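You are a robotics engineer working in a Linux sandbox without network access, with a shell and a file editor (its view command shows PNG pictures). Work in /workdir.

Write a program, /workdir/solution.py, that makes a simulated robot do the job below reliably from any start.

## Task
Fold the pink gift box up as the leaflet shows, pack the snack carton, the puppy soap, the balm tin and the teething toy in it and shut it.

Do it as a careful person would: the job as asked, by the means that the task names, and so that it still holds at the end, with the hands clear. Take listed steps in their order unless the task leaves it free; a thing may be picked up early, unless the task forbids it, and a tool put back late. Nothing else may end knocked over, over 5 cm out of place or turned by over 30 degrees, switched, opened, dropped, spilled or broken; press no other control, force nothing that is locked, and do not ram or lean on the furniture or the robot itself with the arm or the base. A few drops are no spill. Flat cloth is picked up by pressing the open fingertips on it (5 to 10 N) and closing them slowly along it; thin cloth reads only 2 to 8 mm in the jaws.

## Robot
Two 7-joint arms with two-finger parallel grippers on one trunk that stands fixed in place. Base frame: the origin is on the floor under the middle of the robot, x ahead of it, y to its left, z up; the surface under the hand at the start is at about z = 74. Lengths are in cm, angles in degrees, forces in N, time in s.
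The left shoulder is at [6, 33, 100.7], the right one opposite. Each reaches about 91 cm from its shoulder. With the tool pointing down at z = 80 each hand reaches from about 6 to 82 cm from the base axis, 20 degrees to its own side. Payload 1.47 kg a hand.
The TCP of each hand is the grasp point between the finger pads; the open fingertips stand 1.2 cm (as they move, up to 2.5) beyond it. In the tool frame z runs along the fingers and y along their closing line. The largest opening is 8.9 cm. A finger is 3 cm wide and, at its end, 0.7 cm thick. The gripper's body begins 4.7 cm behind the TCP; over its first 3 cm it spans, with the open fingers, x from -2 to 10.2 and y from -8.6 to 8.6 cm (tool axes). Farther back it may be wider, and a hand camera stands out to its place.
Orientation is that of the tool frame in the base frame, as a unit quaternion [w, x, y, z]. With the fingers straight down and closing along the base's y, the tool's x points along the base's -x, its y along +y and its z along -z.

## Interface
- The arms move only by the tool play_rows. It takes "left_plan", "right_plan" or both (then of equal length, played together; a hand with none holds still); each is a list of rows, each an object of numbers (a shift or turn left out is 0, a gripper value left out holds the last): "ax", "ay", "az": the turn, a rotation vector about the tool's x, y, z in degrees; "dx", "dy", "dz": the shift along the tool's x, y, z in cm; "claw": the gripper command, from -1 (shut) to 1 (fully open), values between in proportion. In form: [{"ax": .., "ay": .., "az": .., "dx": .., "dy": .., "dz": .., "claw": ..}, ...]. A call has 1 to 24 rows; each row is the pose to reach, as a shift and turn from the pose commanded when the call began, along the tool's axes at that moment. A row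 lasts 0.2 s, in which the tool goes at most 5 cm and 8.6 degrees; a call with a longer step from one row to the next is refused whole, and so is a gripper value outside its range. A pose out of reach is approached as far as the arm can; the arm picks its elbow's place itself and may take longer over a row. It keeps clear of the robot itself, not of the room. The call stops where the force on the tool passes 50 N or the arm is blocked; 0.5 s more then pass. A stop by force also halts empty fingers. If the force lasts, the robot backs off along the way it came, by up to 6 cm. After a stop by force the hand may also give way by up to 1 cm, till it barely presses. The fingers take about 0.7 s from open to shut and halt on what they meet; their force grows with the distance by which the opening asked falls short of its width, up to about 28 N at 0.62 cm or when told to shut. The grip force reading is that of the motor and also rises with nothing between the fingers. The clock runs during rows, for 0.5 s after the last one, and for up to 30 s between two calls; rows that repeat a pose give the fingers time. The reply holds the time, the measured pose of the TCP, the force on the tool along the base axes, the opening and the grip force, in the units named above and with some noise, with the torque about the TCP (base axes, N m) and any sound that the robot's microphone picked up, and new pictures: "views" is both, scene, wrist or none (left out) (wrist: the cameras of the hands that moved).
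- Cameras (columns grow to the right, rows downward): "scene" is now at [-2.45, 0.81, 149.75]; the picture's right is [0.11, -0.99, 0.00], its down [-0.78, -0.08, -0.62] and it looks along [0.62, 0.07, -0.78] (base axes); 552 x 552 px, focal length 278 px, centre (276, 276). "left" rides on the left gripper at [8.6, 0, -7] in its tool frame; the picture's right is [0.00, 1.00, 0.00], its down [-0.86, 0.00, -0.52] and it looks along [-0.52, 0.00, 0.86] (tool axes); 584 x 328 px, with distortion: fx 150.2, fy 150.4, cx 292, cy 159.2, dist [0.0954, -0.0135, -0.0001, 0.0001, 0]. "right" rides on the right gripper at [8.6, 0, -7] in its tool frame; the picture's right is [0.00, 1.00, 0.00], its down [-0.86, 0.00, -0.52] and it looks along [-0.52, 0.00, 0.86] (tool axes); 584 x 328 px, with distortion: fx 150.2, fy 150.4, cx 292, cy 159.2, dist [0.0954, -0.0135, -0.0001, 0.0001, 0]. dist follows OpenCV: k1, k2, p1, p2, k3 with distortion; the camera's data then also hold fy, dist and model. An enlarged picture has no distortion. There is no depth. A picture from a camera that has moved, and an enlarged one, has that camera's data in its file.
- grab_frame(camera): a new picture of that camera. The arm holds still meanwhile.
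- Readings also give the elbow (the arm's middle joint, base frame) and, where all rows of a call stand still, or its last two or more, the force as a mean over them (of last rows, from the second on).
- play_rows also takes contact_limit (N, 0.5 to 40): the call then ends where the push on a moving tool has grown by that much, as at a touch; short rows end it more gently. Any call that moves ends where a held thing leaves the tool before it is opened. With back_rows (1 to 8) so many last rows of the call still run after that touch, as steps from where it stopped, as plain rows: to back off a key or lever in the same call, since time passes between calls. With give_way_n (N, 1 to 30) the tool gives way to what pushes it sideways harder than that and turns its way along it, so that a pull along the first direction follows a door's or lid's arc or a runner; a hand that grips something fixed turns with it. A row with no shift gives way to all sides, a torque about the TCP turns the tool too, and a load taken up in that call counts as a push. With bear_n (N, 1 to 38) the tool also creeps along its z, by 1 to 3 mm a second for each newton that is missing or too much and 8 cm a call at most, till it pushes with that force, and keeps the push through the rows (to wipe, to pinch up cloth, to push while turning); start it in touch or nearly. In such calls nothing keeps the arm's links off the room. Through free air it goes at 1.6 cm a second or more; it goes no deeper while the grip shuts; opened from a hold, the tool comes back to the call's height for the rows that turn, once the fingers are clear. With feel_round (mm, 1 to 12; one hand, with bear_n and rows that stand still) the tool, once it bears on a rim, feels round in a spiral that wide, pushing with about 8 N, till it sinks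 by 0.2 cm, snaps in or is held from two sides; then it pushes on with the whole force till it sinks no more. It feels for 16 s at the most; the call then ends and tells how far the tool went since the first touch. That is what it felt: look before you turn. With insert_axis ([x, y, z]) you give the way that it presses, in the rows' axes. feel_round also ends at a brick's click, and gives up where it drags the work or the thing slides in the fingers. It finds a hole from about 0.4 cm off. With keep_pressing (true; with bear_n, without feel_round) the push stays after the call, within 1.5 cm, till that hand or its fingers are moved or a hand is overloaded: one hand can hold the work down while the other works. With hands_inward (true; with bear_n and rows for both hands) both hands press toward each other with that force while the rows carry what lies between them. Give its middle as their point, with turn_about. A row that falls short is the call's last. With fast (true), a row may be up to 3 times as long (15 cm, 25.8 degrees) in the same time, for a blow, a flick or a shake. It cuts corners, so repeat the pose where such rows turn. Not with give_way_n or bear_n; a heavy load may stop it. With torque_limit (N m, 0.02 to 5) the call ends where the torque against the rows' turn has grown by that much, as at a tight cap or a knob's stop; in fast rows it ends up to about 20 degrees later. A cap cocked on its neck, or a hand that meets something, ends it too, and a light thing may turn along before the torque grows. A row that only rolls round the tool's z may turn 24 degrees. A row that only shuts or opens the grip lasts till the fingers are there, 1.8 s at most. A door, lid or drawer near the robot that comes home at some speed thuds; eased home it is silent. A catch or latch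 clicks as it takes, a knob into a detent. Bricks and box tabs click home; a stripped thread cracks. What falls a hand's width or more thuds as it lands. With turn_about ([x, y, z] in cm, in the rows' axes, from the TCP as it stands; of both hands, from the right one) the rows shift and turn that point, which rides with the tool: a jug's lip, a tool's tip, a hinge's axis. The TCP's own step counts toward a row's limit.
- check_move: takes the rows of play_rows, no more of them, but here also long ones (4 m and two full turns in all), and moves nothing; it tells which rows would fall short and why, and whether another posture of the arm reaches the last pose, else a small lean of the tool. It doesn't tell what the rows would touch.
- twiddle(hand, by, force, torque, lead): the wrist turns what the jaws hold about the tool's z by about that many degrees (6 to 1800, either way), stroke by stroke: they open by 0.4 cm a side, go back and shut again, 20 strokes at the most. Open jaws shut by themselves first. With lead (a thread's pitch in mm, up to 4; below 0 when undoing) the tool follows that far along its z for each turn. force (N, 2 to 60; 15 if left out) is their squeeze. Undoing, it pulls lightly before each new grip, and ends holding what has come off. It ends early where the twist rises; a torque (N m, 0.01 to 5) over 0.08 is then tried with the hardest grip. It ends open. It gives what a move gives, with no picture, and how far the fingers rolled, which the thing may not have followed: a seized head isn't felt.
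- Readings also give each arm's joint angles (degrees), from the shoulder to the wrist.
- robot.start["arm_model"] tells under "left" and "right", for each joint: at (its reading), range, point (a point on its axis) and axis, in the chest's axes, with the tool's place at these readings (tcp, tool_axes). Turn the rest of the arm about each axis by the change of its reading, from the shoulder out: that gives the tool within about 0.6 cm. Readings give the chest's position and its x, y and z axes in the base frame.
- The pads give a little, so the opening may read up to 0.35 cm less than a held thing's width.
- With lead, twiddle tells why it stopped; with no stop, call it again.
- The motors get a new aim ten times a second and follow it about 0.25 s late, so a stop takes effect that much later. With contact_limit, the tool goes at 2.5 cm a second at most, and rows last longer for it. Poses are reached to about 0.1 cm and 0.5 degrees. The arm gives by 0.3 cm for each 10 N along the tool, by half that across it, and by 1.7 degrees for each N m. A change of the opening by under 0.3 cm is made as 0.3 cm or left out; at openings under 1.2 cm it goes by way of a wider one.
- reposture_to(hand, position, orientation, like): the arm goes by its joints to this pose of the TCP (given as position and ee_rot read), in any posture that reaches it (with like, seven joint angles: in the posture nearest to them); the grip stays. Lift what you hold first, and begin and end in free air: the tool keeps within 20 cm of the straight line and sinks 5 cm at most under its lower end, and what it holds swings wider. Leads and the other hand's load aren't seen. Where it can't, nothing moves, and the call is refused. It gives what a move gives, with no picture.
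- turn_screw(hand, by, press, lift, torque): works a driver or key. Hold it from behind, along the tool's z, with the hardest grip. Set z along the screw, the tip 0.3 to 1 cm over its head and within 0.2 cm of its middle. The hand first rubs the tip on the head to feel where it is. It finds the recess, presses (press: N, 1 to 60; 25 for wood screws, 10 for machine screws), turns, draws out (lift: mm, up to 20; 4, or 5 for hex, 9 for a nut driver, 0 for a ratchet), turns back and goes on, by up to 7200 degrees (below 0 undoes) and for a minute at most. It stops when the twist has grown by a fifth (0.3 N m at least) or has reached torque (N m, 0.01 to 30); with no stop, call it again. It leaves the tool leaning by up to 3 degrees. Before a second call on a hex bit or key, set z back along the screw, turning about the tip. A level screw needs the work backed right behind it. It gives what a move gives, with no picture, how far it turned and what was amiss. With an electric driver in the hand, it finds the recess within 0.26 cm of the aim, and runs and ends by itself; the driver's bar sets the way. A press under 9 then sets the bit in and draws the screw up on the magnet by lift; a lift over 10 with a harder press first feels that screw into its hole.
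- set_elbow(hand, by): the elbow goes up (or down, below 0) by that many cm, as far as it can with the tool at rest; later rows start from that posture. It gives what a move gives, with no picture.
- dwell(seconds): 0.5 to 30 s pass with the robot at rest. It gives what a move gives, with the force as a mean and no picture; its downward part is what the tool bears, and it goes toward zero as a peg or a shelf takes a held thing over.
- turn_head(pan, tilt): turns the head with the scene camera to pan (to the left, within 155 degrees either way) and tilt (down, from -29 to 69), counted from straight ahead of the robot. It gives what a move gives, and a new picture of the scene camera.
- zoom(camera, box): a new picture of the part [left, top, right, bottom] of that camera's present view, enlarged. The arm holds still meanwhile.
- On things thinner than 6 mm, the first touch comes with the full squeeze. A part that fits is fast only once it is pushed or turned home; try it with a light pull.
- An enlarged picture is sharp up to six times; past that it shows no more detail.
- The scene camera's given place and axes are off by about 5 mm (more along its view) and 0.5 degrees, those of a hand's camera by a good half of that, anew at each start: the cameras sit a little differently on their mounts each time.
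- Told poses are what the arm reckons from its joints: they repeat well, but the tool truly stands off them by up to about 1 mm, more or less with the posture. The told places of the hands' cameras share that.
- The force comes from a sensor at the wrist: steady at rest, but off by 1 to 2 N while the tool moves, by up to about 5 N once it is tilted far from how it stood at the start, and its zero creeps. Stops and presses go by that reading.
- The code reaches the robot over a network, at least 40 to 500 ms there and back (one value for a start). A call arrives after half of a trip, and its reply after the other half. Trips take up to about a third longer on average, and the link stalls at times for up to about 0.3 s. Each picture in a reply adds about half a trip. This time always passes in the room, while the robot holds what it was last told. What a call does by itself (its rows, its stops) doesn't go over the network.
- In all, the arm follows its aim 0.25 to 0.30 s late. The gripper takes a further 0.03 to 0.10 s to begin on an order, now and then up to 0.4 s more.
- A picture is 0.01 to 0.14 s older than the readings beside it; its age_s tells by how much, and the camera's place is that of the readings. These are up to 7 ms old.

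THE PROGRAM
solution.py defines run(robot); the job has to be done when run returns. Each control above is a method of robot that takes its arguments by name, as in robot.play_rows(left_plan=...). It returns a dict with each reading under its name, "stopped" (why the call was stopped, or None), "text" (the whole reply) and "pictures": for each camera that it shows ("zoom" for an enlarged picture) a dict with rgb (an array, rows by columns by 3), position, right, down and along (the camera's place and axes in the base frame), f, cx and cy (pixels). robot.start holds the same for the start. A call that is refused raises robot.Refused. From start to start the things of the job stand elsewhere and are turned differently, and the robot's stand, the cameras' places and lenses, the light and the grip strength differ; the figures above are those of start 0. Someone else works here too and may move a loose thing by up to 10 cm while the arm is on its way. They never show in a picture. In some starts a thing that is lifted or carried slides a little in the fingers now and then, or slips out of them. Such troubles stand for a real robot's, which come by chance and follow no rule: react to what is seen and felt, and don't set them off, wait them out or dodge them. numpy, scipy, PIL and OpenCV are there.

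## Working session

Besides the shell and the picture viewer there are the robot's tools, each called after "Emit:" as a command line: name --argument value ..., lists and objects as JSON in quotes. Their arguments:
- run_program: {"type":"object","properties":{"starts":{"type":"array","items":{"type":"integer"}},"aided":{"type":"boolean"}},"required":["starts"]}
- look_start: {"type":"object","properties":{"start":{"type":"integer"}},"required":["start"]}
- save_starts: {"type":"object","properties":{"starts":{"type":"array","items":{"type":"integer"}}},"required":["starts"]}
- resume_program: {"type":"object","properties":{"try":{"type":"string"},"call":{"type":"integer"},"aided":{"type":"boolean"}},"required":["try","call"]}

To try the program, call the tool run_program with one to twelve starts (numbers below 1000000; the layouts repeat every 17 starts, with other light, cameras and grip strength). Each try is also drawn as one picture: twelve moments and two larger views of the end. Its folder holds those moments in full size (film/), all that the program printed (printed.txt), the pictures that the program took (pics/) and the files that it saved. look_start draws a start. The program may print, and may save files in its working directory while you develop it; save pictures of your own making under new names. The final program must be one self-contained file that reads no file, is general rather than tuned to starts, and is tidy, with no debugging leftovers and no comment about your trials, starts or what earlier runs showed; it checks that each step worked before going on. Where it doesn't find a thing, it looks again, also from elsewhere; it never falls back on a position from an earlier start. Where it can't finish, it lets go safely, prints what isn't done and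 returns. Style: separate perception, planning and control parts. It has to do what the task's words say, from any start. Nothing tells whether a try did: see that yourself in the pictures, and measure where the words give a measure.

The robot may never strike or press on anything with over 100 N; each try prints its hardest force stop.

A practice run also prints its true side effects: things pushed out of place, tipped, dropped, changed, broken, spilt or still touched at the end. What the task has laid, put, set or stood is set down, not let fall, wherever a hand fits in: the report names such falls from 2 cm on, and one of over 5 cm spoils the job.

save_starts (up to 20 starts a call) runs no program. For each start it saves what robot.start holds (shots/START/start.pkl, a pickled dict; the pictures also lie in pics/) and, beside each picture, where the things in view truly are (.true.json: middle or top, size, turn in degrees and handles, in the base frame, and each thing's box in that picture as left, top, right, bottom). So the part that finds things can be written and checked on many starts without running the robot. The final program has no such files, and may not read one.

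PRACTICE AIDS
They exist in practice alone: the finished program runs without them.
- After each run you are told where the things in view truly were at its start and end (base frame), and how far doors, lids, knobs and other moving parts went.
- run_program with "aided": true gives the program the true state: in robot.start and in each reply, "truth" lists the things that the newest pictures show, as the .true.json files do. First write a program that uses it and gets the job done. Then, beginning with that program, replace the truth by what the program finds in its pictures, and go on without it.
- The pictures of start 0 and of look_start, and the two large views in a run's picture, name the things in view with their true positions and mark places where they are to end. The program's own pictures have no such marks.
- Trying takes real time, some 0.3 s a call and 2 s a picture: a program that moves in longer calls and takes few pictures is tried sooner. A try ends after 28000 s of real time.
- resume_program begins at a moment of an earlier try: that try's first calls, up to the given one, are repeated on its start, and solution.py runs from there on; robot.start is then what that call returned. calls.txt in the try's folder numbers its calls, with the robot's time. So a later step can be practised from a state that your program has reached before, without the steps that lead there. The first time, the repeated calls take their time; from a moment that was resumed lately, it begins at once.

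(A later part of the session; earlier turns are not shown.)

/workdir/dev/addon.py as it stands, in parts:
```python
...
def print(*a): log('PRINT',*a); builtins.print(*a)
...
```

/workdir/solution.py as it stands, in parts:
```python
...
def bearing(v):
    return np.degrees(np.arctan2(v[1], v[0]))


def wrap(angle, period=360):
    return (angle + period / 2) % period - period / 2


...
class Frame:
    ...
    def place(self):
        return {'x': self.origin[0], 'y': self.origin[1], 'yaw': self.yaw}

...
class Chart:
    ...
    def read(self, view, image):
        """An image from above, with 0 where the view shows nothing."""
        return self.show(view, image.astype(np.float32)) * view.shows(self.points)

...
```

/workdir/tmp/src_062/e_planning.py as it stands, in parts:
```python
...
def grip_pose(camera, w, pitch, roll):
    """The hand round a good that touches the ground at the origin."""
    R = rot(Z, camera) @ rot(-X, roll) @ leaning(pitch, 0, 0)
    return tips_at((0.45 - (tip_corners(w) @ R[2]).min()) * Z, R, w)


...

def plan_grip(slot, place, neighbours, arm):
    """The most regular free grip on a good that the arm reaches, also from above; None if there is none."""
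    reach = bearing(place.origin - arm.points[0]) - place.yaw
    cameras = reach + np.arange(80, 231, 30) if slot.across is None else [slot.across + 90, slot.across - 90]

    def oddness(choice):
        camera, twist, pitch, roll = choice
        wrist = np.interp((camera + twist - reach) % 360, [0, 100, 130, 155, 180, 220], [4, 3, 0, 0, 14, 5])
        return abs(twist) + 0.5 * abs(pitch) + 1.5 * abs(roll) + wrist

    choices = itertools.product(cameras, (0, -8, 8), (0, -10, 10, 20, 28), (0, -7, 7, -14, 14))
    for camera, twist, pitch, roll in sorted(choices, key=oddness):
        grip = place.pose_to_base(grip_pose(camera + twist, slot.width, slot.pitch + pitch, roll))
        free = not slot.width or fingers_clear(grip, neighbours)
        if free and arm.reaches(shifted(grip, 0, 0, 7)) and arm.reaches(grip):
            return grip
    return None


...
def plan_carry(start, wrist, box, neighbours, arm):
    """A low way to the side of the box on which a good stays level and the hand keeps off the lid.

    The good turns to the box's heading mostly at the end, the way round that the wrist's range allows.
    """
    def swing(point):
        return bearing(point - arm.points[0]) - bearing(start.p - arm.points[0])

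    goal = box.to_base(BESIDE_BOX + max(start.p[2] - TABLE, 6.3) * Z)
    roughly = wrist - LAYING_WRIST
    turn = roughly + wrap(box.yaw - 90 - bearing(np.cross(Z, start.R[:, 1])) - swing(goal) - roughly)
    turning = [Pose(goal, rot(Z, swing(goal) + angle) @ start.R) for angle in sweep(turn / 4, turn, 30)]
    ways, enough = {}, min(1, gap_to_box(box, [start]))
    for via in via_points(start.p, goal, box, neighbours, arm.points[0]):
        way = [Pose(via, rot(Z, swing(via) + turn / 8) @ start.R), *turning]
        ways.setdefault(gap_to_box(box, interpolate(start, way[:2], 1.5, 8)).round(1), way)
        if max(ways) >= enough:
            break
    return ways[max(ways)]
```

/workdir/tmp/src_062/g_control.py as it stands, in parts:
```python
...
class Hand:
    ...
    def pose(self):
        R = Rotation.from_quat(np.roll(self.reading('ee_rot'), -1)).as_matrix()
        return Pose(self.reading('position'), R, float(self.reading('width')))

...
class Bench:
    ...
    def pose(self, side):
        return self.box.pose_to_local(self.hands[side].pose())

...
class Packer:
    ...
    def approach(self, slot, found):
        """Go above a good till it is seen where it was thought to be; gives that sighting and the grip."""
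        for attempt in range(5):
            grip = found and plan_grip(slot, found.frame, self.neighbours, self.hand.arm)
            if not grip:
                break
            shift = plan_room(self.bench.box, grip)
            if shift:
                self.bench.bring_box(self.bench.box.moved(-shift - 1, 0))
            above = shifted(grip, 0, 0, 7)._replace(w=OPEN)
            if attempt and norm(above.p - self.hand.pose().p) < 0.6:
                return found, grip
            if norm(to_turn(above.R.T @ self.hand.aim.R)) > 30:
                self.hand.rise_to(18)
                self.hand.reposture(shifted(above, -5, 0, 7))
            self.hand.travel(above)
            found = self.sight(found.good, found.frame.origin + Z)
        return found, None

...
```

View /workdir/tmp/s205.png

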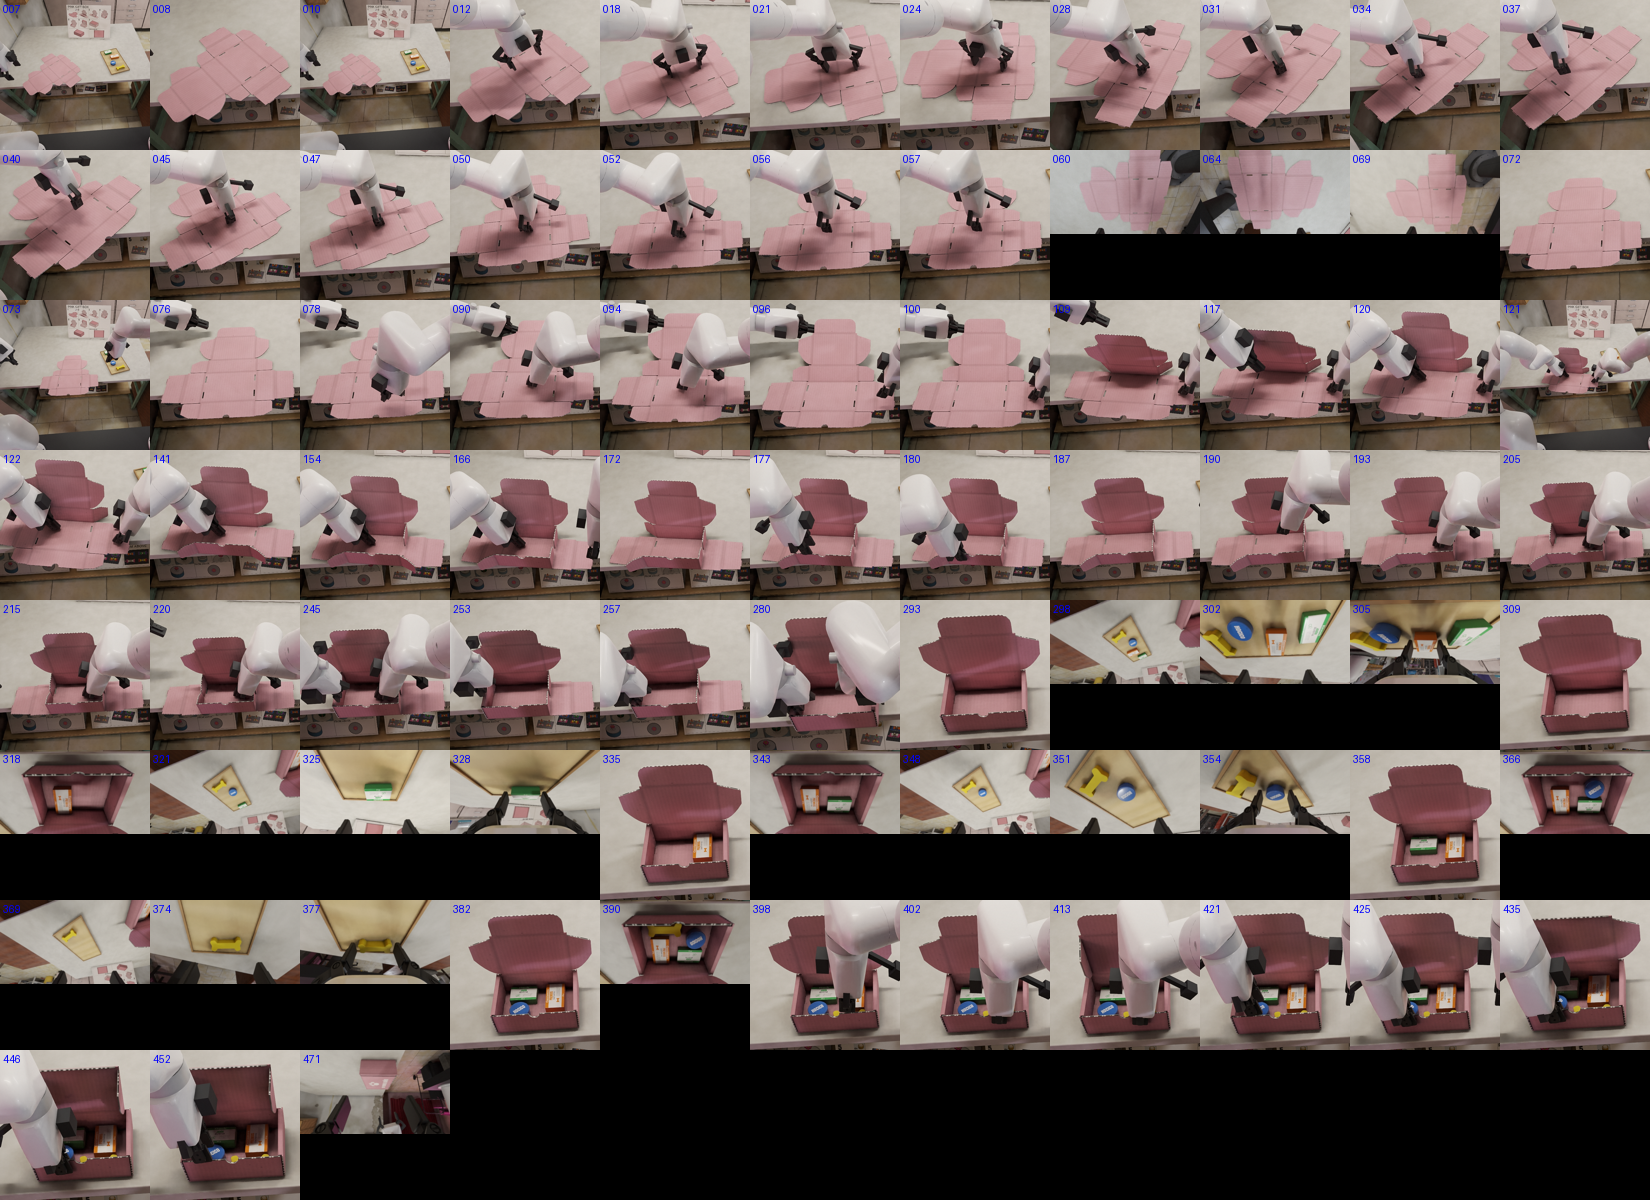

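View /workdir/tmp/s214.png

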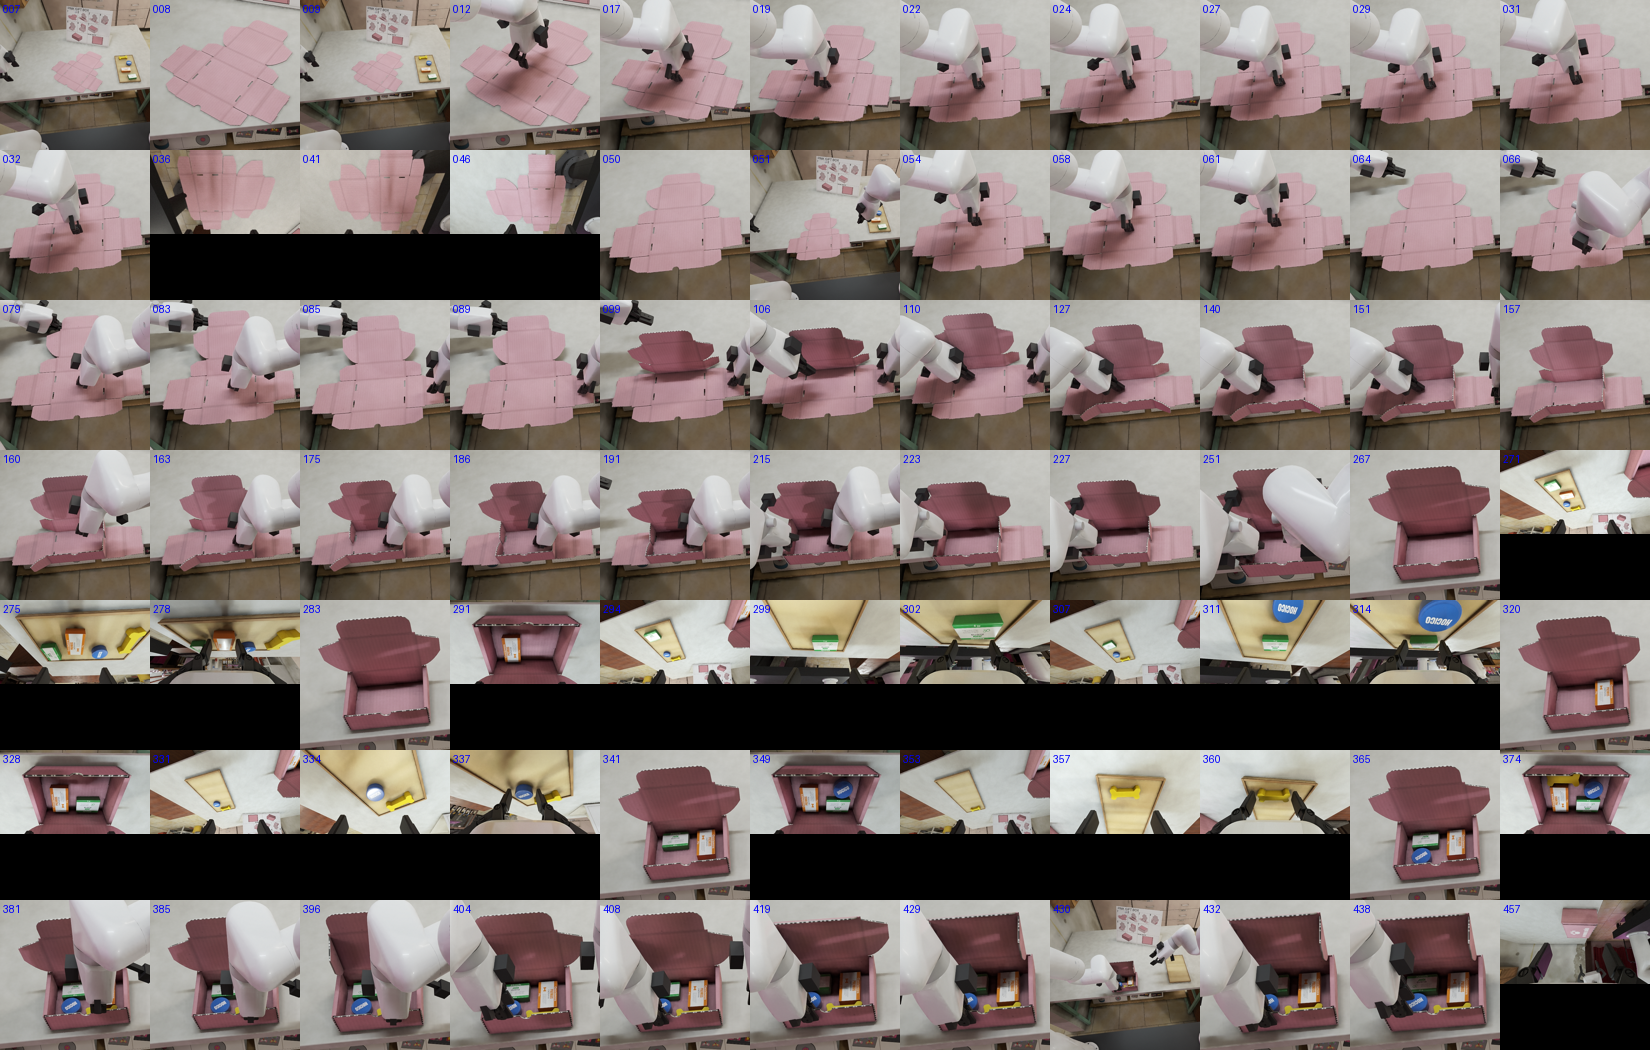

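View /workdir/tmp/s210.png

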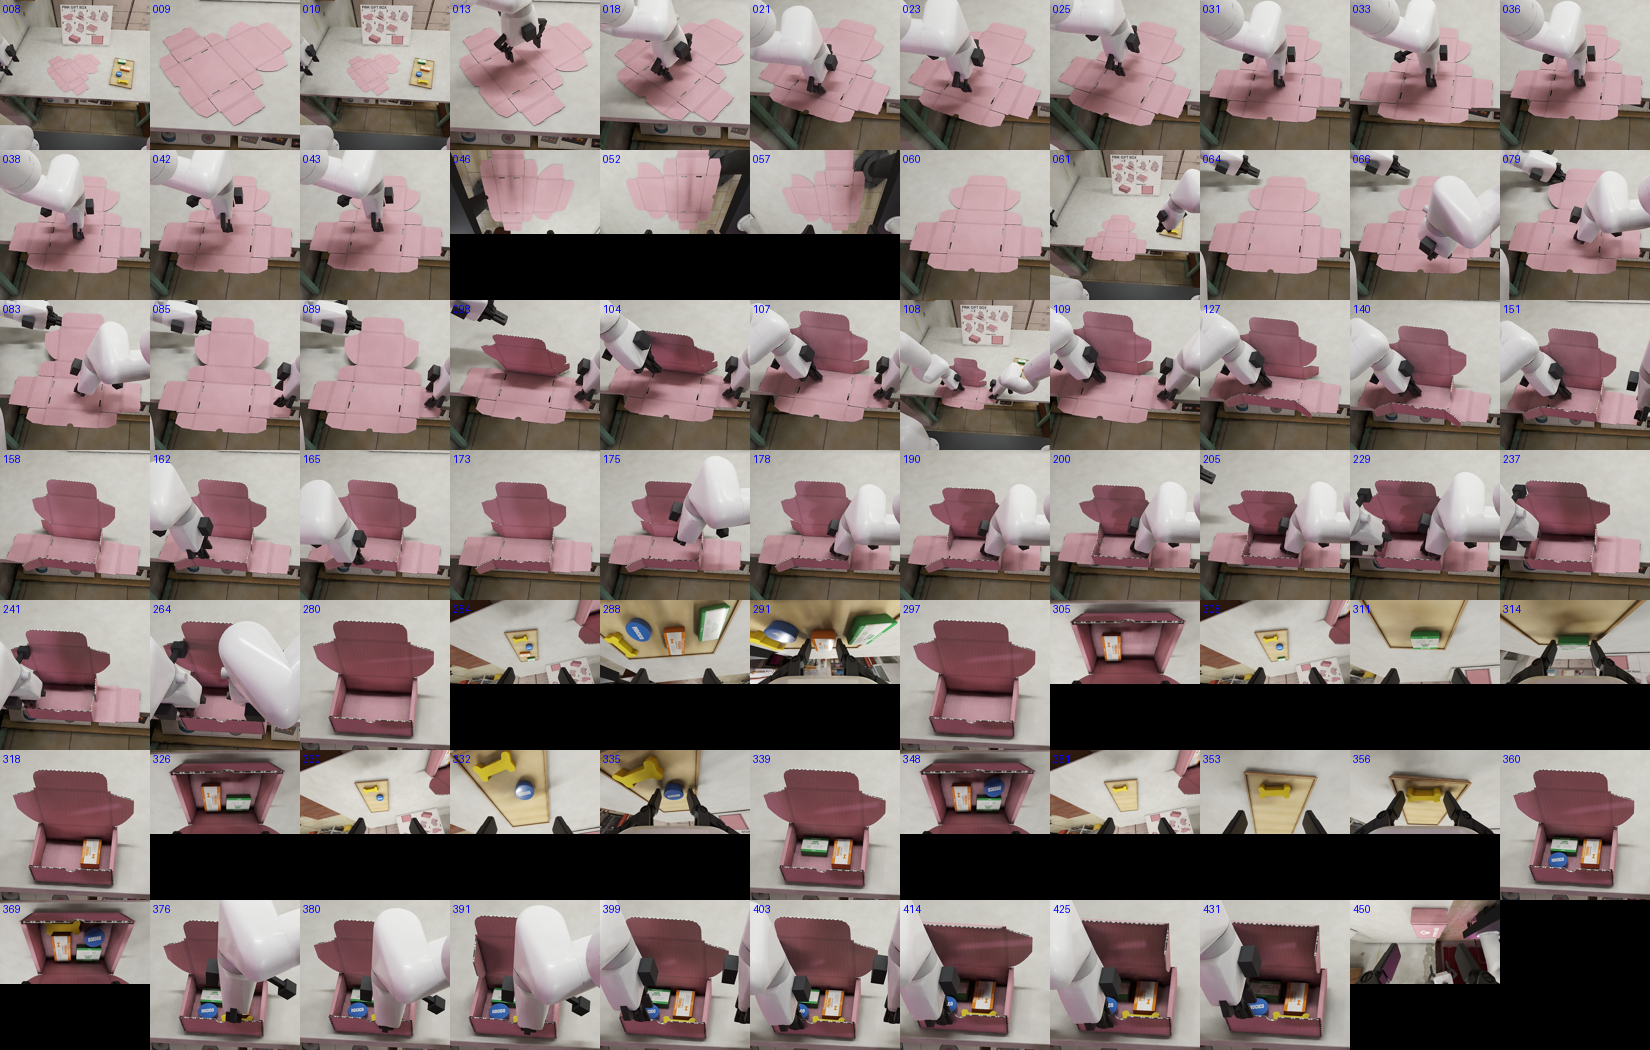

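View /workdir/tmp/s207.png

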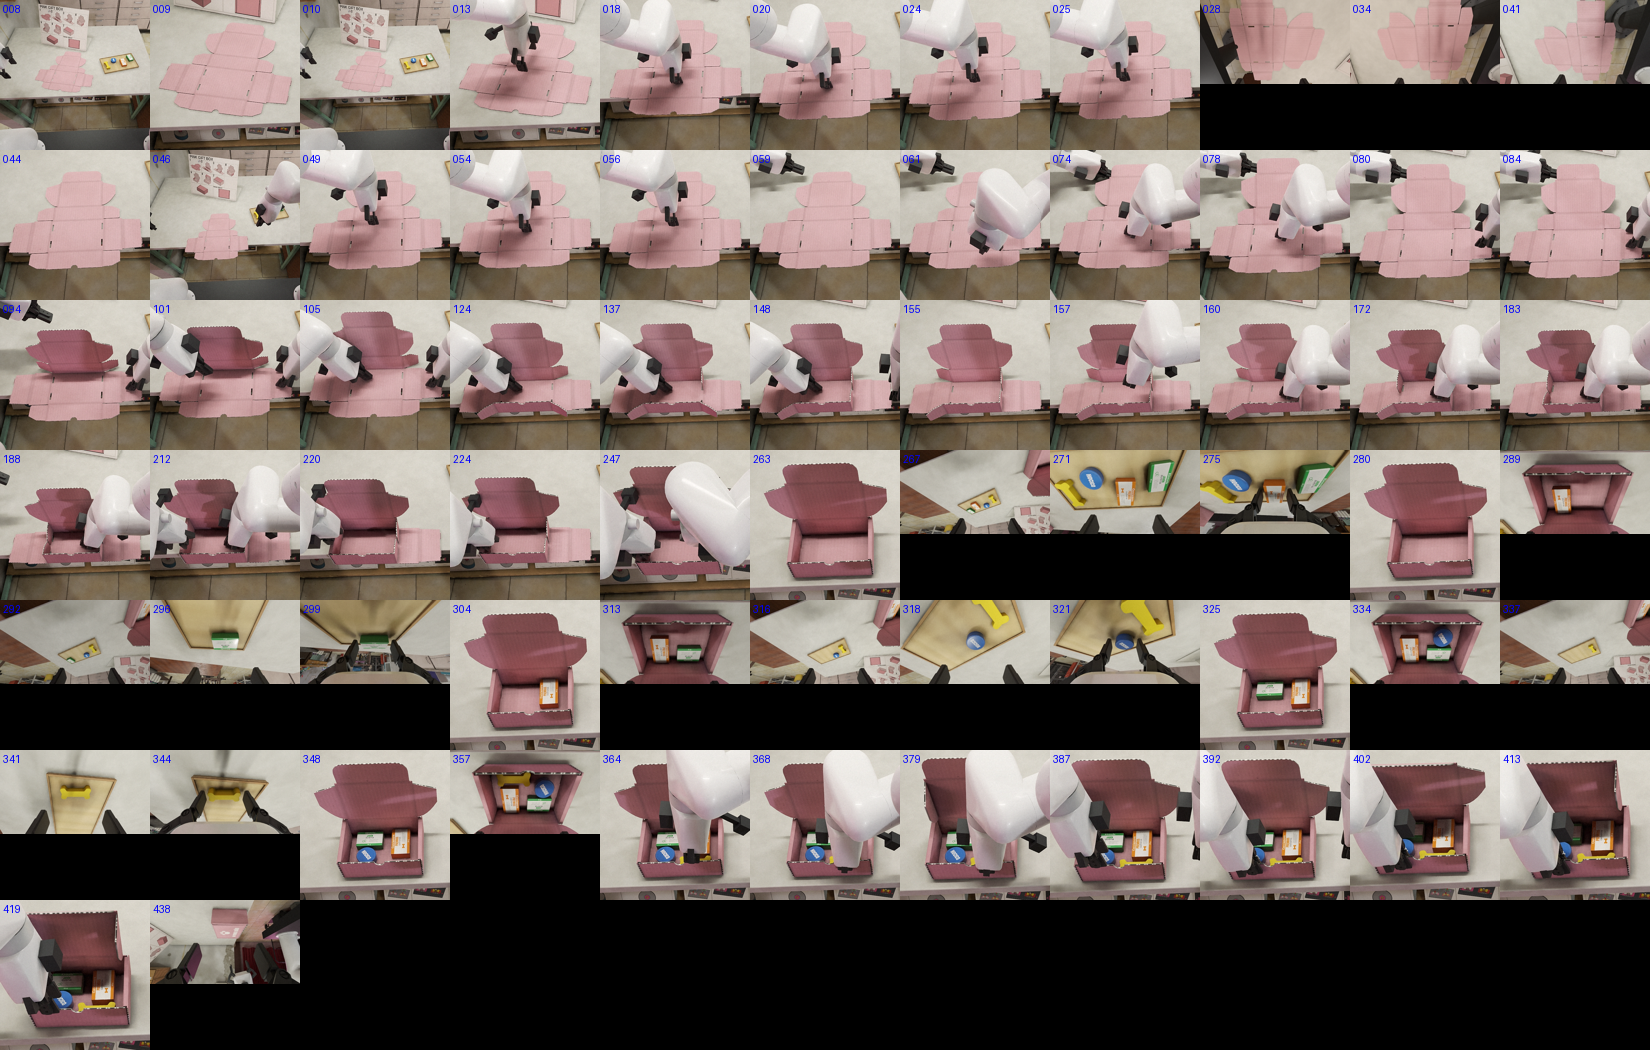

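```bash
cd /workdir; cp -r src tmp/src_063; python3 - <<'E'
import re
def sub(f, old, new):
    s=open(f).read(); assert s.count(old)==1,(f,old,s.count(old)); open(f,'w').write(s.replace(old,new))
e='src/e_planning.py'; g='src/g_control.py'
sub(e,'''def plan_grip(slot, place, neighbours, arm):
    """The most regular free grip on a good that the arm reaches, also from above; None if there is none."""
''','''def camera_side(pose):
    """The bearing at which the camera stands out from a hand that points down."""
    return bearing(np.cross(Z, pose.R[:, 1]))


def plan_grip(slot, place, neighbours, arm, like=None):
    """The most regular free grip on a good that the arm reaches, also from above; None if there is none.

    With like, grips from the same side as that one are preferred.
    """
''')
sub(e,'''        return abs(twist) + 0.5 * abs(pitch) + 1.5 * abs(roll) + wrist
''','''        change = wrap(place.yaw + camera - camera_side(like)) if like else 0
        return abs(twist) + 0.5 * abs(pitch) + 1.5 * abs(roll) + wrist + 0.2 * abs(change)
''')
sub(e,"bearing(np.cross(Z, start.R[:, 1]))","camera_side(start)")
sub(g,'''        for attempt in range(5):
            grip = found and plan_grip(slot, found.frame, self.neighbours, self.hand.arm)
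''','''        grip = None
        for attempt in range(5):
            grip = found and plan_grip(slot, found.frame, self.neighbours, self.hand.arm, like=grip)
''')
E
./mk; diff solution.py tmp/solution_063.py; python3 - <<'E'
import sys,pickle; sys.path.insert(0,'/workdir')
import solution as S, numpy as np
for cam in (-90,0,45,170):
    for pitch,roll in ((25,0),(5,14),(50,-14)):
        print(cam,pitch,roll,round(S.camera_side(S.grip_pose(cam,6,pitch,roll)),1))
E
python3 tmp/dry.py 1 5 2>&1 | tail -5
```

```text
1916 solution.py
1002,1011c1002,1003
< def camera_side(pose):
<     """The bearing at which the camera stands out from a hand that points down."""
<     return bearing(np.cross(Z, pose.R[:, 1]))
< 
< 
< def plan_grip(slot, place, neighbours, arm, like=None):
<     """The most regular free grip on a good that the arm reaches, also from above; None if there is none.
< 
<     With like, grips from the same side as that one are preferred.
<     """
---
> def plan_grip(slot, place, neighbours, arm):
>     """The most regular free grip on a good that the arm reaches, also from above; None if there is none."""
1018,1019c1010
<         change = wrap(place.yaw + camera - camera_side(like)) if like else 0
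<         return abs(twist) + 0.5 * abs(pitch) + 1.5 * abs(roll) + wrist + 0.2 * abs(change)
---
>         return abs(twist) + 0.5 * abs(pitch) + 1.5 * abs(roll) + wrist
1076c1067
<     turn = roughly + wrap(box.yaw - 90 - camera_side(start) - swing(goal) - roughly)
---
>     turn = roughly + wrap(box.yaw - 90 - bearing(np.cross(Z, start.R[:, 1])) - swing(goal) - roughly)
1665d1655
<         grip = None
1667c1657
<             grip = found and plan_grip(slot, found.frame, self.neighbours, self.hand.arm, like=grip)
---
>             grip = found and plan_grip(slot, found.frame, self.neighbours, self.hand.arm)
-90 25 0 -90.0
-90 5 14 -90.0
-90 50 -14 -90.0
0 25 0 0.0
0 5 14 0.0
0 50 -14 0.0
45 25 0 45.0
45 5 14 45.0
45 50 -14 45.0
170 25 0 170.0
170 5 14 170.0
170 50 -14 170.0
The gift box is folded, packed and shut.
  calls 396 t 911
start 5
The gift box is folded, packed and shut.
  calls 373 t 853
```

Emit:
run_program --starts '[208,216,217,218,219,220,5001,5002,5003,5004,5005,5006]'

```text
start 208: the program ran to its end; ended at 1020 s after 390 calls; force stops 0; side effects: none; picture: runs/064_start208/film.png
truly, at the start (base frame, cm): pink gift box middle [55.9, 20.7, 74.1], turned -109.0 degrees; snack carton middle [70.8, -14.6, 75.8], turned 117.0 degrees; pink gift box inside top [56.2, 20.5, 74.3], turned -109.0 degrees; puppy soap middle [66.5, -21.1, 75.7], turned 124.0 degrees; balm tin middle [78.7, -14.7, 75.7], turned 120.0 degrees; teething toy middle [82.5, -8.3, 75.7], turned 125.0 degrees; pink gift box front wall middle [47.6, 23.5, 74.1], turned to 0.0 degrees (shut 90.0, open 0.0); pink gift box right front ear middle [44.1, 12.9, 74.1], turned to -0.0 degrees (shut 90.0, open 0.0); pink gift box right outer wall middle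 [52.1, 9.5, 74.1], turned to -0.0 degrees (shut 90.0, open 0.0); pink gift box left front ear middle [51.2, 34.0, 74.1], turned to -0.0 degrees (shut 90.0, open 0.0); pink gift box right inner wall middle [50.0, 3.4, 74.1], turned to 0.0 degrees (shut 90.0, open 0.0); pink gift box right wall top middle [51.0, 6.5, 74.1], turned to 0.0 degrees (shut 90.0, open 0.0); pink gift box left outer wall middle [59.6, 31.8, 74.1], turned to -0.0 degrees (shut 90.0, open 0.0); pink gift box back wall middle [64.2, 17.8, 74.1], turned to -0.0 degrees (shut 90.0, open 0.0); pink gift box right back ear middle [60.5, 7.4, 74.1], turned to 0.0 degrees (shut 90.0, open 0.0); pink gift box left wall top middle [60.7, 34.8, 74.1], turned to 0.0 degrees (shut 90.0, open 0.0)
truly, at the end (base frame, cm): pink gift box middle [47.2, 14.1, 74.1], turned -92.0 degrees; snack carton middle [49.1, 10.1, 75.3], turned 178.0 degrees; pink gift box inside top [47.6, 14.0, 74.3], turned -92.0 degrees; puppy soap middle [50.9, 17.2, 75.2], turned 87.0 degrees; balm tin middle [46.2, 18.1, 75.2], turned 143.0 degrees; pink gift box left wall top middle [47.5, 22.6, 79.9], turned to 94.4 degrees (shut 90.0, open 0.0); pink gift box left front ear middle [44.2, 22.7, 77.0], turned to 89.5 degrees (shut 90.0, open 0.0); pink gift box left lid wing middle [47.4, 21.7, 77.8], turned to 91.7 degrees (shut 90.0, open 0.0); pink gift box left outer wall middle [47.5, 22.9, 77.1], turned to 89.6 degrees (shut 90.0, open 0.0); pink gift box left inner wall middle [47.5, 22.2, 77.0], turned to 85.7 degrees (shut 90.0, open 0.0); pink gift box right wall top middle [47.0, 5.5, 79.9], turned to 93.2 degrees (shut 90.0, open 0.0); pink gift box left back ear middle [50.8, 22.5, 76.9], turned to 89.5 degrees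 (shut 90.0, open 0.0); pink gift box right outer wall middle [47.0, 5.2, 77.1], turned to 89.6 degrees (shut 90.0, open 0.0); pink gift box right front ear middle [43.7, 5.7, 77.0], turned to 89.5 degrees (shut 90.0, open 0.0); pink gift box right inner wall middle [47.0, 5.9, 77.1], turned to 86.8 degrees (shut 90.0, open 0.0); pink gift box right lid wing middle [46.9, 6.4, 77.8], turned to 91.7 degrees (shut 90.0, open 0.0)
truly, parts that move: pink gift box front wall turns from 90 (shut) to 0 (open) degrees: 0 at the start, -0.1 to 152.2 on the way, 89.3 at the end; pink gift box right front ear turns from 90 (shut) to 0 (open) degrees: -0 at the start, -49.7 to 151.3 on the way, 89.5 at the end; pink gift box right outer wall turns from 90 (shut) to 0 (open) degrees: -0 at the start, -0 to 90.5 on the way, 89.6 at the end; pink gift box left front ear turns from 90 (shut) to 0 (open) degrees: -0 at the start, -49.7 to 154.9 on the way, 89.5 at the end; pink gift box right inner wall turns from 90 (shut) to 0 (open) degrees: 0 at the start, 0 to 109.6 on the way, 86.8 at the end; pink gift box right wall top turns from 90 (shut) to 0 (open) degrees: 0 at the start, -0.4 to 127.1 on the way, 93.2 at the end; pink gift box left outer wall turns from 90 (shut) to 0 (open) degrees: -0 at the start, -0 to 90.5 on the way, 89.6 at the end; pink gift box back wall turns from 90 (shut) to 0 (open) degrees: -0 at the start, -0.5 to 153.9 on the way, 91.1 at the end
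The gift box is folded, packed and shut.

start 216: the program ran to its end; ended at 913 s after 426 calls; force stops 0; side effects: none; picture: runs/064_start216/film.png
truly, at the start (base frame, cm): pink gift box middle [57.1, 24.2, 74.1], turned -109.0 degrees; snack carton middle [64.3, -8.4, 75.8], turned 26.0 degrees; pink gift box inside top [57.4, 24.1, 74.3], turned -109.0 degrees; puppy soap middle [57.9, -4.0, 75.7], turned 33.0 degrees; balm tin middle [64.1, -16.3, 75.7], turned 29.0 degrees; teething toy middle [70.5, -20.1, 75.7], turned 34.0 degrees; gift goods board middle [64.5, -11.8, 74.6], turned 29.0 degrees; pink gift box front wall middle [48.8, 27.0, 74.1], turned to 0.0 degrees (shut 90.0, open 0.0); pink gift box right front ear middle [45.3, 16.5, 74.1], turned to -0.0 degrees (shut 90.0, open 0.0); pink gift box left front ear middle [52.4, 37.5, 74.1], turned to -0.0 degrees (shut 90.0, open 0.0); pink gift box right outer wall middle [53.3, 13.1, 74.1], turned to -0.0 degrees (shut 90.0, open 0.0); pink gift box right wall top middle [52.3, 10.0, 74.1], turned to 0.0 degrees (shut 90.0, open 0.0); pink gift box right inner wall middle [51.2, 7.0, 74.1], turned to 0.0 degrees (shut 90.0, open 0.0); pink gift box left outer wall middle [60.8, 35.4, 74.1], turned to -0.0 degrees (shut 90.0, open 0.0); pink gift box left wall top middle [61.9, 38.4, 74.1], turned to 0.0 degrees (shut 90.0, open 0.0); pink gift box back wall middle [65.4, 21.4, 74.1], turned to -0.0 degrees (shut 90.0, open 0.0)
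truly, at the end (base frame, cm): pink gift box middle [47.9, 16.1, 74.1], turned -92.0 degrees; snack carton middle [49.8, 12.1, 75.3], turned 178.0 degrees; pink gift box inside top [48.3, 16.1, 74.3], turned -92.0 degrees; puppy soap middle [51.5, 19.4, 75.2], turned 87.0 degrees; balm tin middle [47.0, 20.5, 75.2], turned 52.0 degrees; teething toy middle [44.5, 13.6, 75.2], turned 88.0 degrees; pink gift box left wall top middle [48.2, 24.7, 79.9], turned to 94.4 degrees (shut 90.0, open 0.0); pink gift box left front ear middle [44.9, 24.8, 76.9], turned to 89.5 degrees (shut 90.0, open 0.0); pink gift box left outer wall middle [48.2, 25.0, 77.1], turned to 89.6 degrees (shut 90.0, open 0.0); pink gift box left lid wing middle [48.2, 23.7, 77.7], turned to 93.0 degrees (shut 90.0, open 0.0); pink gift box left inner wall middle [48.2, 24.3, 77.0], turned to 85.7 degrees (shut 90.0, open 0.0); pink gift box right wall top middle [47.5, 7.6, 79.9], turned to 93.8 degrees (shut 90.0, open 0.0); pink gift box left back ear middle [51.4, 24.5, 76.9], turned to 89.5 degrees (shut 90.0, open 0.0); pink gift box right outer wall middle [47.5, 7.3, 77.1], turned to 89.6 degrees (shut 90.0, open 0.0); pink gift box right front ear middle [44.2, 7.8, 76.9], turned to 89.5 degrees (shut 90.0, open 0.0); pink gift box right inner wall middle [47.5, 8.0, 77.1], turned to 86.2 degrees (shut 90.0, open 0.0)
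truly, parts that move: pink gift box front wall turns from 90 (shut) to 0 (open) degrees: 0 at the start, -0.2 to 152 on the way, 89.8 at the end; pink gift box right front ear turns from 90 (shut) to 0 (open) degrees: -0 at the start, -49.3 to 150.9 on the way, 89.5 at the end; pink gift box left front ear turns from 90 (shut) to 0 (open) degrees: -0 at the start, -49.3 to 153.8 on the way, 89.5 at the end; pink gift box right outer wall turns from 90 (shut) to 0 (open) degrees: -0 at the start, -0 to 90.5 on the way, 89.6 at the end; pink gift box right wall top turns from 90 (shut) to 0 (open) degrees: 0 at the start, -0.4 to 127.1 on the way, 93.8 at the end; pink gift box right inner wall turns from 90 (shut) to 0 (open) degrees: 0 at the start, 0 to 109.3 on the way, 86.2 at the end; pink gift box left outer wall turns from 90 (shut) to 0 (open) degrees: -0 at the start, -0 to 90.5 on the way, 89.6 at the end; pink gift box left wall top turns from 90 (shut) to 0 (open) degrees: 0 at the start, 0 to 127.5 on the way, 94.4 at the end
The gift box is folded, packed and shut.

start 217: the program ran to its end; ended at 812 s after 370 calls; force stops 0; side effects: none; picture: runs/064_start217/film.png
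truly, at the start (base frame, cm): pink gift box middle [63.2, 24.5, 74.1], turned -90.0 degrees; snack carton middle [67.6, -28.5, 75.8], turned -145.0 degrees; pink gift box inside top [63.6, 24.5, 74.3], turned -90.0 degrees; puppy soap middle [74.7, -31.9, 75.7], turned -138.0 degrees; balm tin middle [66.5, -20.7, 75.7], turned -142.0 degrees; teething toy middle [59.6, -18.0, 75.7], turned -137.0 degrees; pink gift box right front ear middle [54.6, 13.3, 74.1], turned to -0.0 degrees (shut 90.0, open 0.0); pink gift box front wall middle [54.4, 24.4, 74.1], turned to 0.0 degrees (shut 90.0, open 0.0); gift goods board middle [66.9, -25.3, 74.6], turned -142.0 degrees; pink gift box left front ear middle [54.4, 35.5, 74.1], turned to -0.0 degrees (shut 90.0, open 0.0); pink gift box right outer wall middle [63.3, 12.7, 74.1], turned to -0.0 degrees (shut 90.0, open 0.0); pink gift box right wall top middle [63.3, 9.5, 74.1], turned to 0.0 degrees (shut 90.0, open 0.0); pink gift box right inner wall middle [63.3, 6.3, 74.1], turned to 0.0 degrees (shut 90.0, open 0.0); pink gift box left outer wall middle [63.1, 36.2, 74.1], turned to -0.0 degrees (shut 90.0, open 0.0); pink gift box left wall top middle [63.0, 39.4, 74.1], turned to 0.0 degrees (shut 90.0, open 0.0); pink gift box right back ear middle [71.9, 13.4, 74.1], turned to 0.0 degrees (shut 90.0, open 0.0)
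truly, at the end (base frame, cm): pink gift box middle [52.9, 13.9, 74.1], turned -92.0 degrees; snack carton middle [54.8, 10.1, 75.3], turned -3.0 degrees; pink gift box inside top [53.3, 13.9, 74.3], turned -92.0 degrees; puppy soap middle [56.7, 17.3, 75.2], turned -92.0 degrees; balm tin middle [52.2, 18.3, 75.2], turned -116.0 degrees; teething toy middle [49.7, 11.4, 75.2], turned -92.0 degrees; pink gift box left wall top middle [53.1, 22.4, 79.9], turned to 94.7 degrees (shut 90.0, open 0.0); pink gift box left front ear middle [49.8, 22.5, 76.9], turned to 89.5 degrees (shut 90.0, open 0.0); pink gift box left lid wing middle [53.0, 21.5, 77.8], turned to 92.3 degrees (shut 90.0, open 0.0); pink gift box left outer wall middle [53.1, 22.7, 77.1], turned to 89.6 degrees (shut 90.0, open 0.0); pink gift box left inner wall middle [53.1, 22.1, 77.0], turned to 85.5 degrees (shut 90.0, open 0.0); pink gift box right wall top middle [52.7, 5.4, 79.9], turned to 93.9 degrees (shut 90.0, open 0.0); pink gift box left back ear middle [56.4, 22.3, 76.9], turned to 89.5 degrees (shut 90.0, open 0.0); pink gift box right outer wall middle [52.6, 5.0, 77.1], turned to 89.6 degrees (shut 90.0, open 0.0); pink gift box right front ear middle [49.3, 5.5, 76.9], turned to 89.5 degrees (shut 90.0, open 0.0); pink gift box right inner wall middle [52.7, 5.7, 77.1], turned to 86.2 degrees (shut 90.0, open 0.0)
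truly, parts that move: pink gift box right front ear turns from 90 (shut) to 0 (open) degrees: -0 at the start, -50 to 151.9 on the way, 89.5 at the end; pink gift box front wall turns from 90 (shut) to 0 (open) degrees: 0 at the start, -0.2 to 152.3 on the way, 89.4 at the end; pink gift box left front ear turns from 90 (shut) to 0 (open) degrees: -0 at the start, -50 to 151.6 on the way, 89.5 at the end; pink gift box right outer wall turns from 90 (shut) to 0 (open) degrees: -0 at the start, -0 to 90.5 on the way, 89.6 at the end; pink gift box right wall top turns from 90 (shut) to 0 (open) degrees: 0 at the start, -0.4 to 126.3 on the way, 93.9 at the end; pink gift box right inner wall turns from 90 (shut) to 0 (open) degrees: 0 at the start, 0 to 109.8 on the way, 86.2 at the end; pink gift box left outer wall turns from 90 (shut) to 0 (open) degrees: -0 at the start, -0 to 90.4 on the way, 89.6 at the end; pink gift box left wall top turns from 90 (shut) to 0 (open) degrees: 0 at the start, 0 to 127.8 on the way, 94.7 at the end
The gift box is folded, packed and shut.

start 218: the program ran to its end; ended at 843 s after 368 calls; force stops 0; side effects: none; picture: runs/064_start218/film.png
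truly, at the start (base frame, cm): pink gift box middle [57.8, 22.8, 74.1], turned -108.0 degrees; snack carton middle [66.6, -18.4, 75.8], turned -127.0 degrees; pink gift box inside top [58.2, 22.7, 74.3], turned -108.0 degrees; puppy soap middle [74.4, -19.4, 75.7], turned -120.0 degrees; balm tin middle [63.3, -11.2, 75.7], turned -124.0 degrees; teething toy middle [55.9, -10.7, 75.7], turned -119.0 degrees; pink gift box right front ear middle [46.1, 14.9, 74.1], turned to -0.0 degrees (shut 90.0, open 0.0); pink gift box front wall middle [49.4, 25.5, 74.1], turned to 0.0 degrees (shut 90.0, open 0.0); pink gift box right outer wall middle [54.2, 11.6, 74.1], turned to -0.0 degrees (shut 90.0, open 0.0); pink gift box right wall top middle [53.2, 8.5, 74.1], turned to 0.0 degrees (shut 90.0, open 0.0); pink gift box right inner wall middle [52.2, 5.5, 74.1], turned to 0.0 degrees (shut 90.0, open 0.0); pink gift box left front ear middle [53.0, 36.0, 74.1], turned to -0.0 degrees (shut 90.0, open 0.0); pink gift box right back ear middle [62.6, 9.5, 74.1], turned to 0.0 degrees (shut 90.0, open 0.0); pink gift box left outer wall middle [61.4, 34.0, 74.1], turned to -0.0 degrees (shut 90.0, open 0.0); pink gift box back wall middle [66.2, 20.1, 74.1], turned to -0.0 degrees (shut 90.0, open 0.0); pink gift box left wall top middle [62.4, 37.0, 74.1], turned to 0.0 degrees (shut 90.0, open 0.0)
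truly, at the end (base frame, cm): pink gift box middle [47.6, 14.0, 74.1], turned -93.0 degrees; snack carton middle [49.4, 10.1, 75.3], turned -3.0 degrees; pink gift box inside top [48.0, 14.0, 74.3], turned -93.0 degrees; puppy soap middle [51.0, 17.2, 75.2], turned -94.0 degrees; balm tin middle [46.9, 18.5, 75.2], turned -111.0 degrees; teething toy middle [44.2, 11.6, 75.2], turned -93.0 degrees; pink gift box left wall top middle [48.0, 22.5, 79.9], turned to 94.4 degrees (shut 90.0, open 0.0); pink gift box left front ear middle [44.7, 22.7, 76.9], turned to 89.5 degrees (shut 90.0, open 0.0); pink gift box left lid wing middle [47.9, 21.6, 77.9], turned to 92.2 degrees (shut 90.0, open 0.0); pink gift box left outer wall middle [48.0, 22.8, 77.1], turned to 89.6 degrees (shut 90.0, open 0.0); pink gift box left inner wall middle [48.0, 22.2, 77.0], turned to 85.8 degrees (shut 90.0, open 0.0); pink gift box right wall top middle [47.2, 5.5, 79.9], turned to 93.9 degrees (shut 90.0, open 0.0); pink gift box left back ear middle [51.2, 22.3, 76.9], turned to 89.5 degrees (shut 90.0, open 0.0); pink gift box right outer wall middle [47.1, 5.1, 77.1], turned to 89.6 degrees (shut 90.0, open 0.0); pink gift box right front ear middle [43.9, 5.6, 76.9], turned to 89.5 degrees (shut 90.0, open 0.0); pink gift box right lid wing middle [47.1, 6.3, 77.9], turned to 89.7 degrees (shut 90.0, open 0.0)
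truly, parts that move: pink gift box right front ear turns from 90 (shut) to 0 (open) degrees: -0 at the start, -48.3 to 153.2 on the way, 89.5 at the end; pink gift box front wall turns from 90 (shut) to 0 (open) degrees: 0 at the start, -0.1 to 151.8 on the way, 89.6 at the end; pink gift box right outer wall turns from 90 (shut) to 0 (open) degrees: -0 at the start, -0 to 90.5 on the way, 89.6 at the end; pink gift box right wall top turns from 90 (shut) to 0 (open) degrees: 0 at the start, -0.4 to 127.7 on the way, 93.9 at the end; pink gift box right inner wall turns from 90 (shut) to 0 (open) degrees: 0 at the start, 0 to 108.2 on the way, 86.2 at the end; pink gift box left front ear turns from 90 (shut) to 0 (open) degrees: -0 at the start, -48.3 to 151.5 on the way, 89.5 at the end; pink gift box right back ear turns from 90 (shut) to 0 (open) degrees: 0 at the start, -30.9 to 146 on the way, 89.5 at the end; pink gift box left outer wall turns from 90 (shut) to 0 (open) degrees: -0 at the start, -0 to 90.4 on the way, 89.6 at the end
The gift box is folded, packed and shut.

start 219: the program ran to its end; ended at 945 s after 387 calls; force stops 0; side effects: none; picture: runs/064_start219/film.png
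truly, at the start (base frame, cm): pink gift box middle [57.6, 15.4, 74.1], turned -3.0 degrees; snack carton middle [76.7, -15.9, 75.8], turned -86.0 degrees; pink gift box inside top [57.7, 15.8, 74.3], turned -3.0 degrees; puppy soap middle [83.2, -11.5, 75.7], turned -79.0 degrees; balm tin middle [69.5, -12.7, 75.7], turned -83.0 degrees; teething toy middle [63.6, -17.2, 75.7], turned -78.0 degrees; pink gift box left wall top middle [42.7, 16.2, 74.1], turned to -0.0 degrees (shut 90.0, open 0.0); pink gift box left outer wall middle [45.9, 16.0, 74.1], turned to -0.0 degrees (shut 90.0, open 0.0); pink gift box left inner wall middle [39.5, 16.3, 74.1], turned to -0.0 degrees (shut 90.0, open 0.0); pink gift box left front ear middle [46.1, 7.3, 74.1], turned to -0.0 degrees (shut 90.0, open 0.0); pink gift box left back ear middle [47.0, 24.6, 74.1], turned to 0.0 degrees (shut 90.0, open 0.0); pink gift box front wall middle [57.2, 6.6, 74.1], turned to 0.0 degrees (shut 90.0, open 0.0); pink gift box back wall middle [58.1, 24.2, 74.1], turned to -0.0 degrees (shut 90.0, open 0.0); pink gift box left lid wing middle [48.7, 33.4, 74.1], turned to 0.0 degrees (shut 90.0, open 0.0); pink gift box lid middle [58.5, 32.8, 74.1], turned to -0.0 degrees (shut 90.0, open 0.0); pink gift box right outer wall middle [69.4, 14.8, 74.1], turned to -0.0 degrees (shut 90.0, open 0.0)
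truly, at the end (base frame, cm): pink gift box middle [47.8, 14.0, 74.1], turned -93.0 degrees; snack carton middle [49.8, 10.0, 75.3], turned 176.0 degrees; pink gift box inside top [48.2, 13.9, 74.3], turned -93.0 degrees; balm tin middle [47.1, 18.4, 75.2], turned -61.0 degrees; teething toy middle [44.6, 11.4, 75.2], turned 86.0 degrees; pink gift box left wall top middle [48.2, 22.5, 79.9], turned to 94.5 degrees (shut 90.0, open 0.0); pink gift box left front ear middle [44.9, 22.6, 76.9], turned to 89.5 degrees (shut 90.0, open 0.0); pink gift box left lid wing middle [48.1, 21.6, 77.8], turned to 91.8 degrees (shut 90.0, open 0.0); pink gift box left outer wall middle [48.2, 22.8, 77.1], turned to 89.6 degrees (shut 90.0, open 0.0); pink gift box left inner wall middle [48.2, 22.1, 77.0], turned to 85.7 degrees (shut 90.0, open 0.0); pink gift box right wall top middle [47.4, 5.5, 79.9], turned to 93.7 degrees (shut 90.0, open 0.0); pink gift box left back ear middle [51.4, 22.3, 76.9], turned to 89.5 degrees (shut 90.0, open 0.0); pink gift box right outer wall middle [47.4, 5.1, 77.1], turned to 89.6 degrees (shut 90.0, open 0.0); pink gift box right front ear middle [44.1, 5.6, 76.9], turned to 89.5 degrees (shut 90.0, open 0.0); pink gift box right inner wall middle [47.4, 5.8, 77.1], turned to 86.2 degrees (shut 90.0, open 0.0); pink gift box right lid wing middle [47.4, 6.3, 77.8], turned to 91.8 degrees (shut 90.0, open 0.0)
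truly, parts that move: pink gift box left wall top turns from 90 (shut) to 0 (open) degrees: -0 at the start, -0 to 128 on the way, 94.5 at the end; pink gift box left outer wall turns from 90 (shut) to 0 (open) degrees: -0 at the start, -0 to 90.5 on the way, 89.6 at the end; pink gift box left inner wall turns from 90 (shut) to 0 (open) degrees: -0 at the start, -0 to 110 on the way, 85.7 at the end; pink gift box left front ear turns from 90 (shut) to 0 (open) degrees: -0 at the start, -51.2 to 152.2 on the way, 89.5 at the end; pink gift box left back ear turns from 90 (shut) to 0 (open) degrees: 0 at the start, -48.2 to 149.9 on the way, 89.5 at the end; pink gift box front wall turns from 90 (shut) to 0 (open) degrees: 0 at the start, -0.1 to 152.6 on the way, 89.7 at the end; pink gift box back wall turns from 90 (shut) to 0 (open) degrees: -0 at the start, -0.7 to 153.2 on the way, 90.7 at the end; pink gift box left lid wing turns from 90 (shut) to 0 (open) degrees: 0 at the start, 0 to 172 on the way, 91.8 at the end
The gift box is folded, packed and shut.

start 220: the program ran to its end; ended at 941 s after 370 calls; force stops 0; side effects: none; picture: runs/064_start220/film.png
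truly, at the start (base frame, cm): pink gift box middle [58.9, 27.9, 74.1], turned -104.0 degrees; snack carton middle [58.5, -15.0, 75.8], turned -108.0 degrees; pink gift box inside top [59.3, 27.8, 74.3], turned -104.0 degrees; puppy soap middle [66.1, -13.4, 75.7], turned -101.0 degrees; balm tin middle [52.9, -9.4, 75.7], turned -105.0 degrees; teething toy middle [45.8, -11.3, 75.7], turned -100.0 degrees; gift goods board middle [55.9, -12.8, 74.6], turned -105.0 degrees; pink gift box right front ear middle [47.8, 19.2, 74.1], turned to -0.0 degrees (shut 90.0, open 0.0); pink gift box right inner wall middle [54.6, 10.3, 74.1], turned to 0.0 degrees (shut 90.0, open 0.0); pink gift box front wall middle [50.3, 30.0, 74.1], turned to 0.0 degrees (shut 90.0, open 0.0); pink gift box right outer wall middle [56.1, 16.5, 74.1], turned to -0.0 degrees (shut 90.0, open 0.0); pink gift box right wall top middle [55.3, 13.3, 74.1], turned to 0.0 degrees (shut 90.0, open 0.0); pink gift box right back ear middle [64.7, 15.1, 74.1], turned to 0.0 degrees (shut 90.0, open 0.0); pink gift box left front ear middle [53.1, 40.7, 74.1], turned to -0.0 degrees (shut 90.0, open 0.0); pink gift box back wall middle [67.4, 25.8, 74.1], turned to -0.0 degrees (shut 90.0, open 0.0); pink gift box left outer wall middle [61.6, 39.3, 74.1], turned to -0.0 degrees (shut 90.0, open 0.0)
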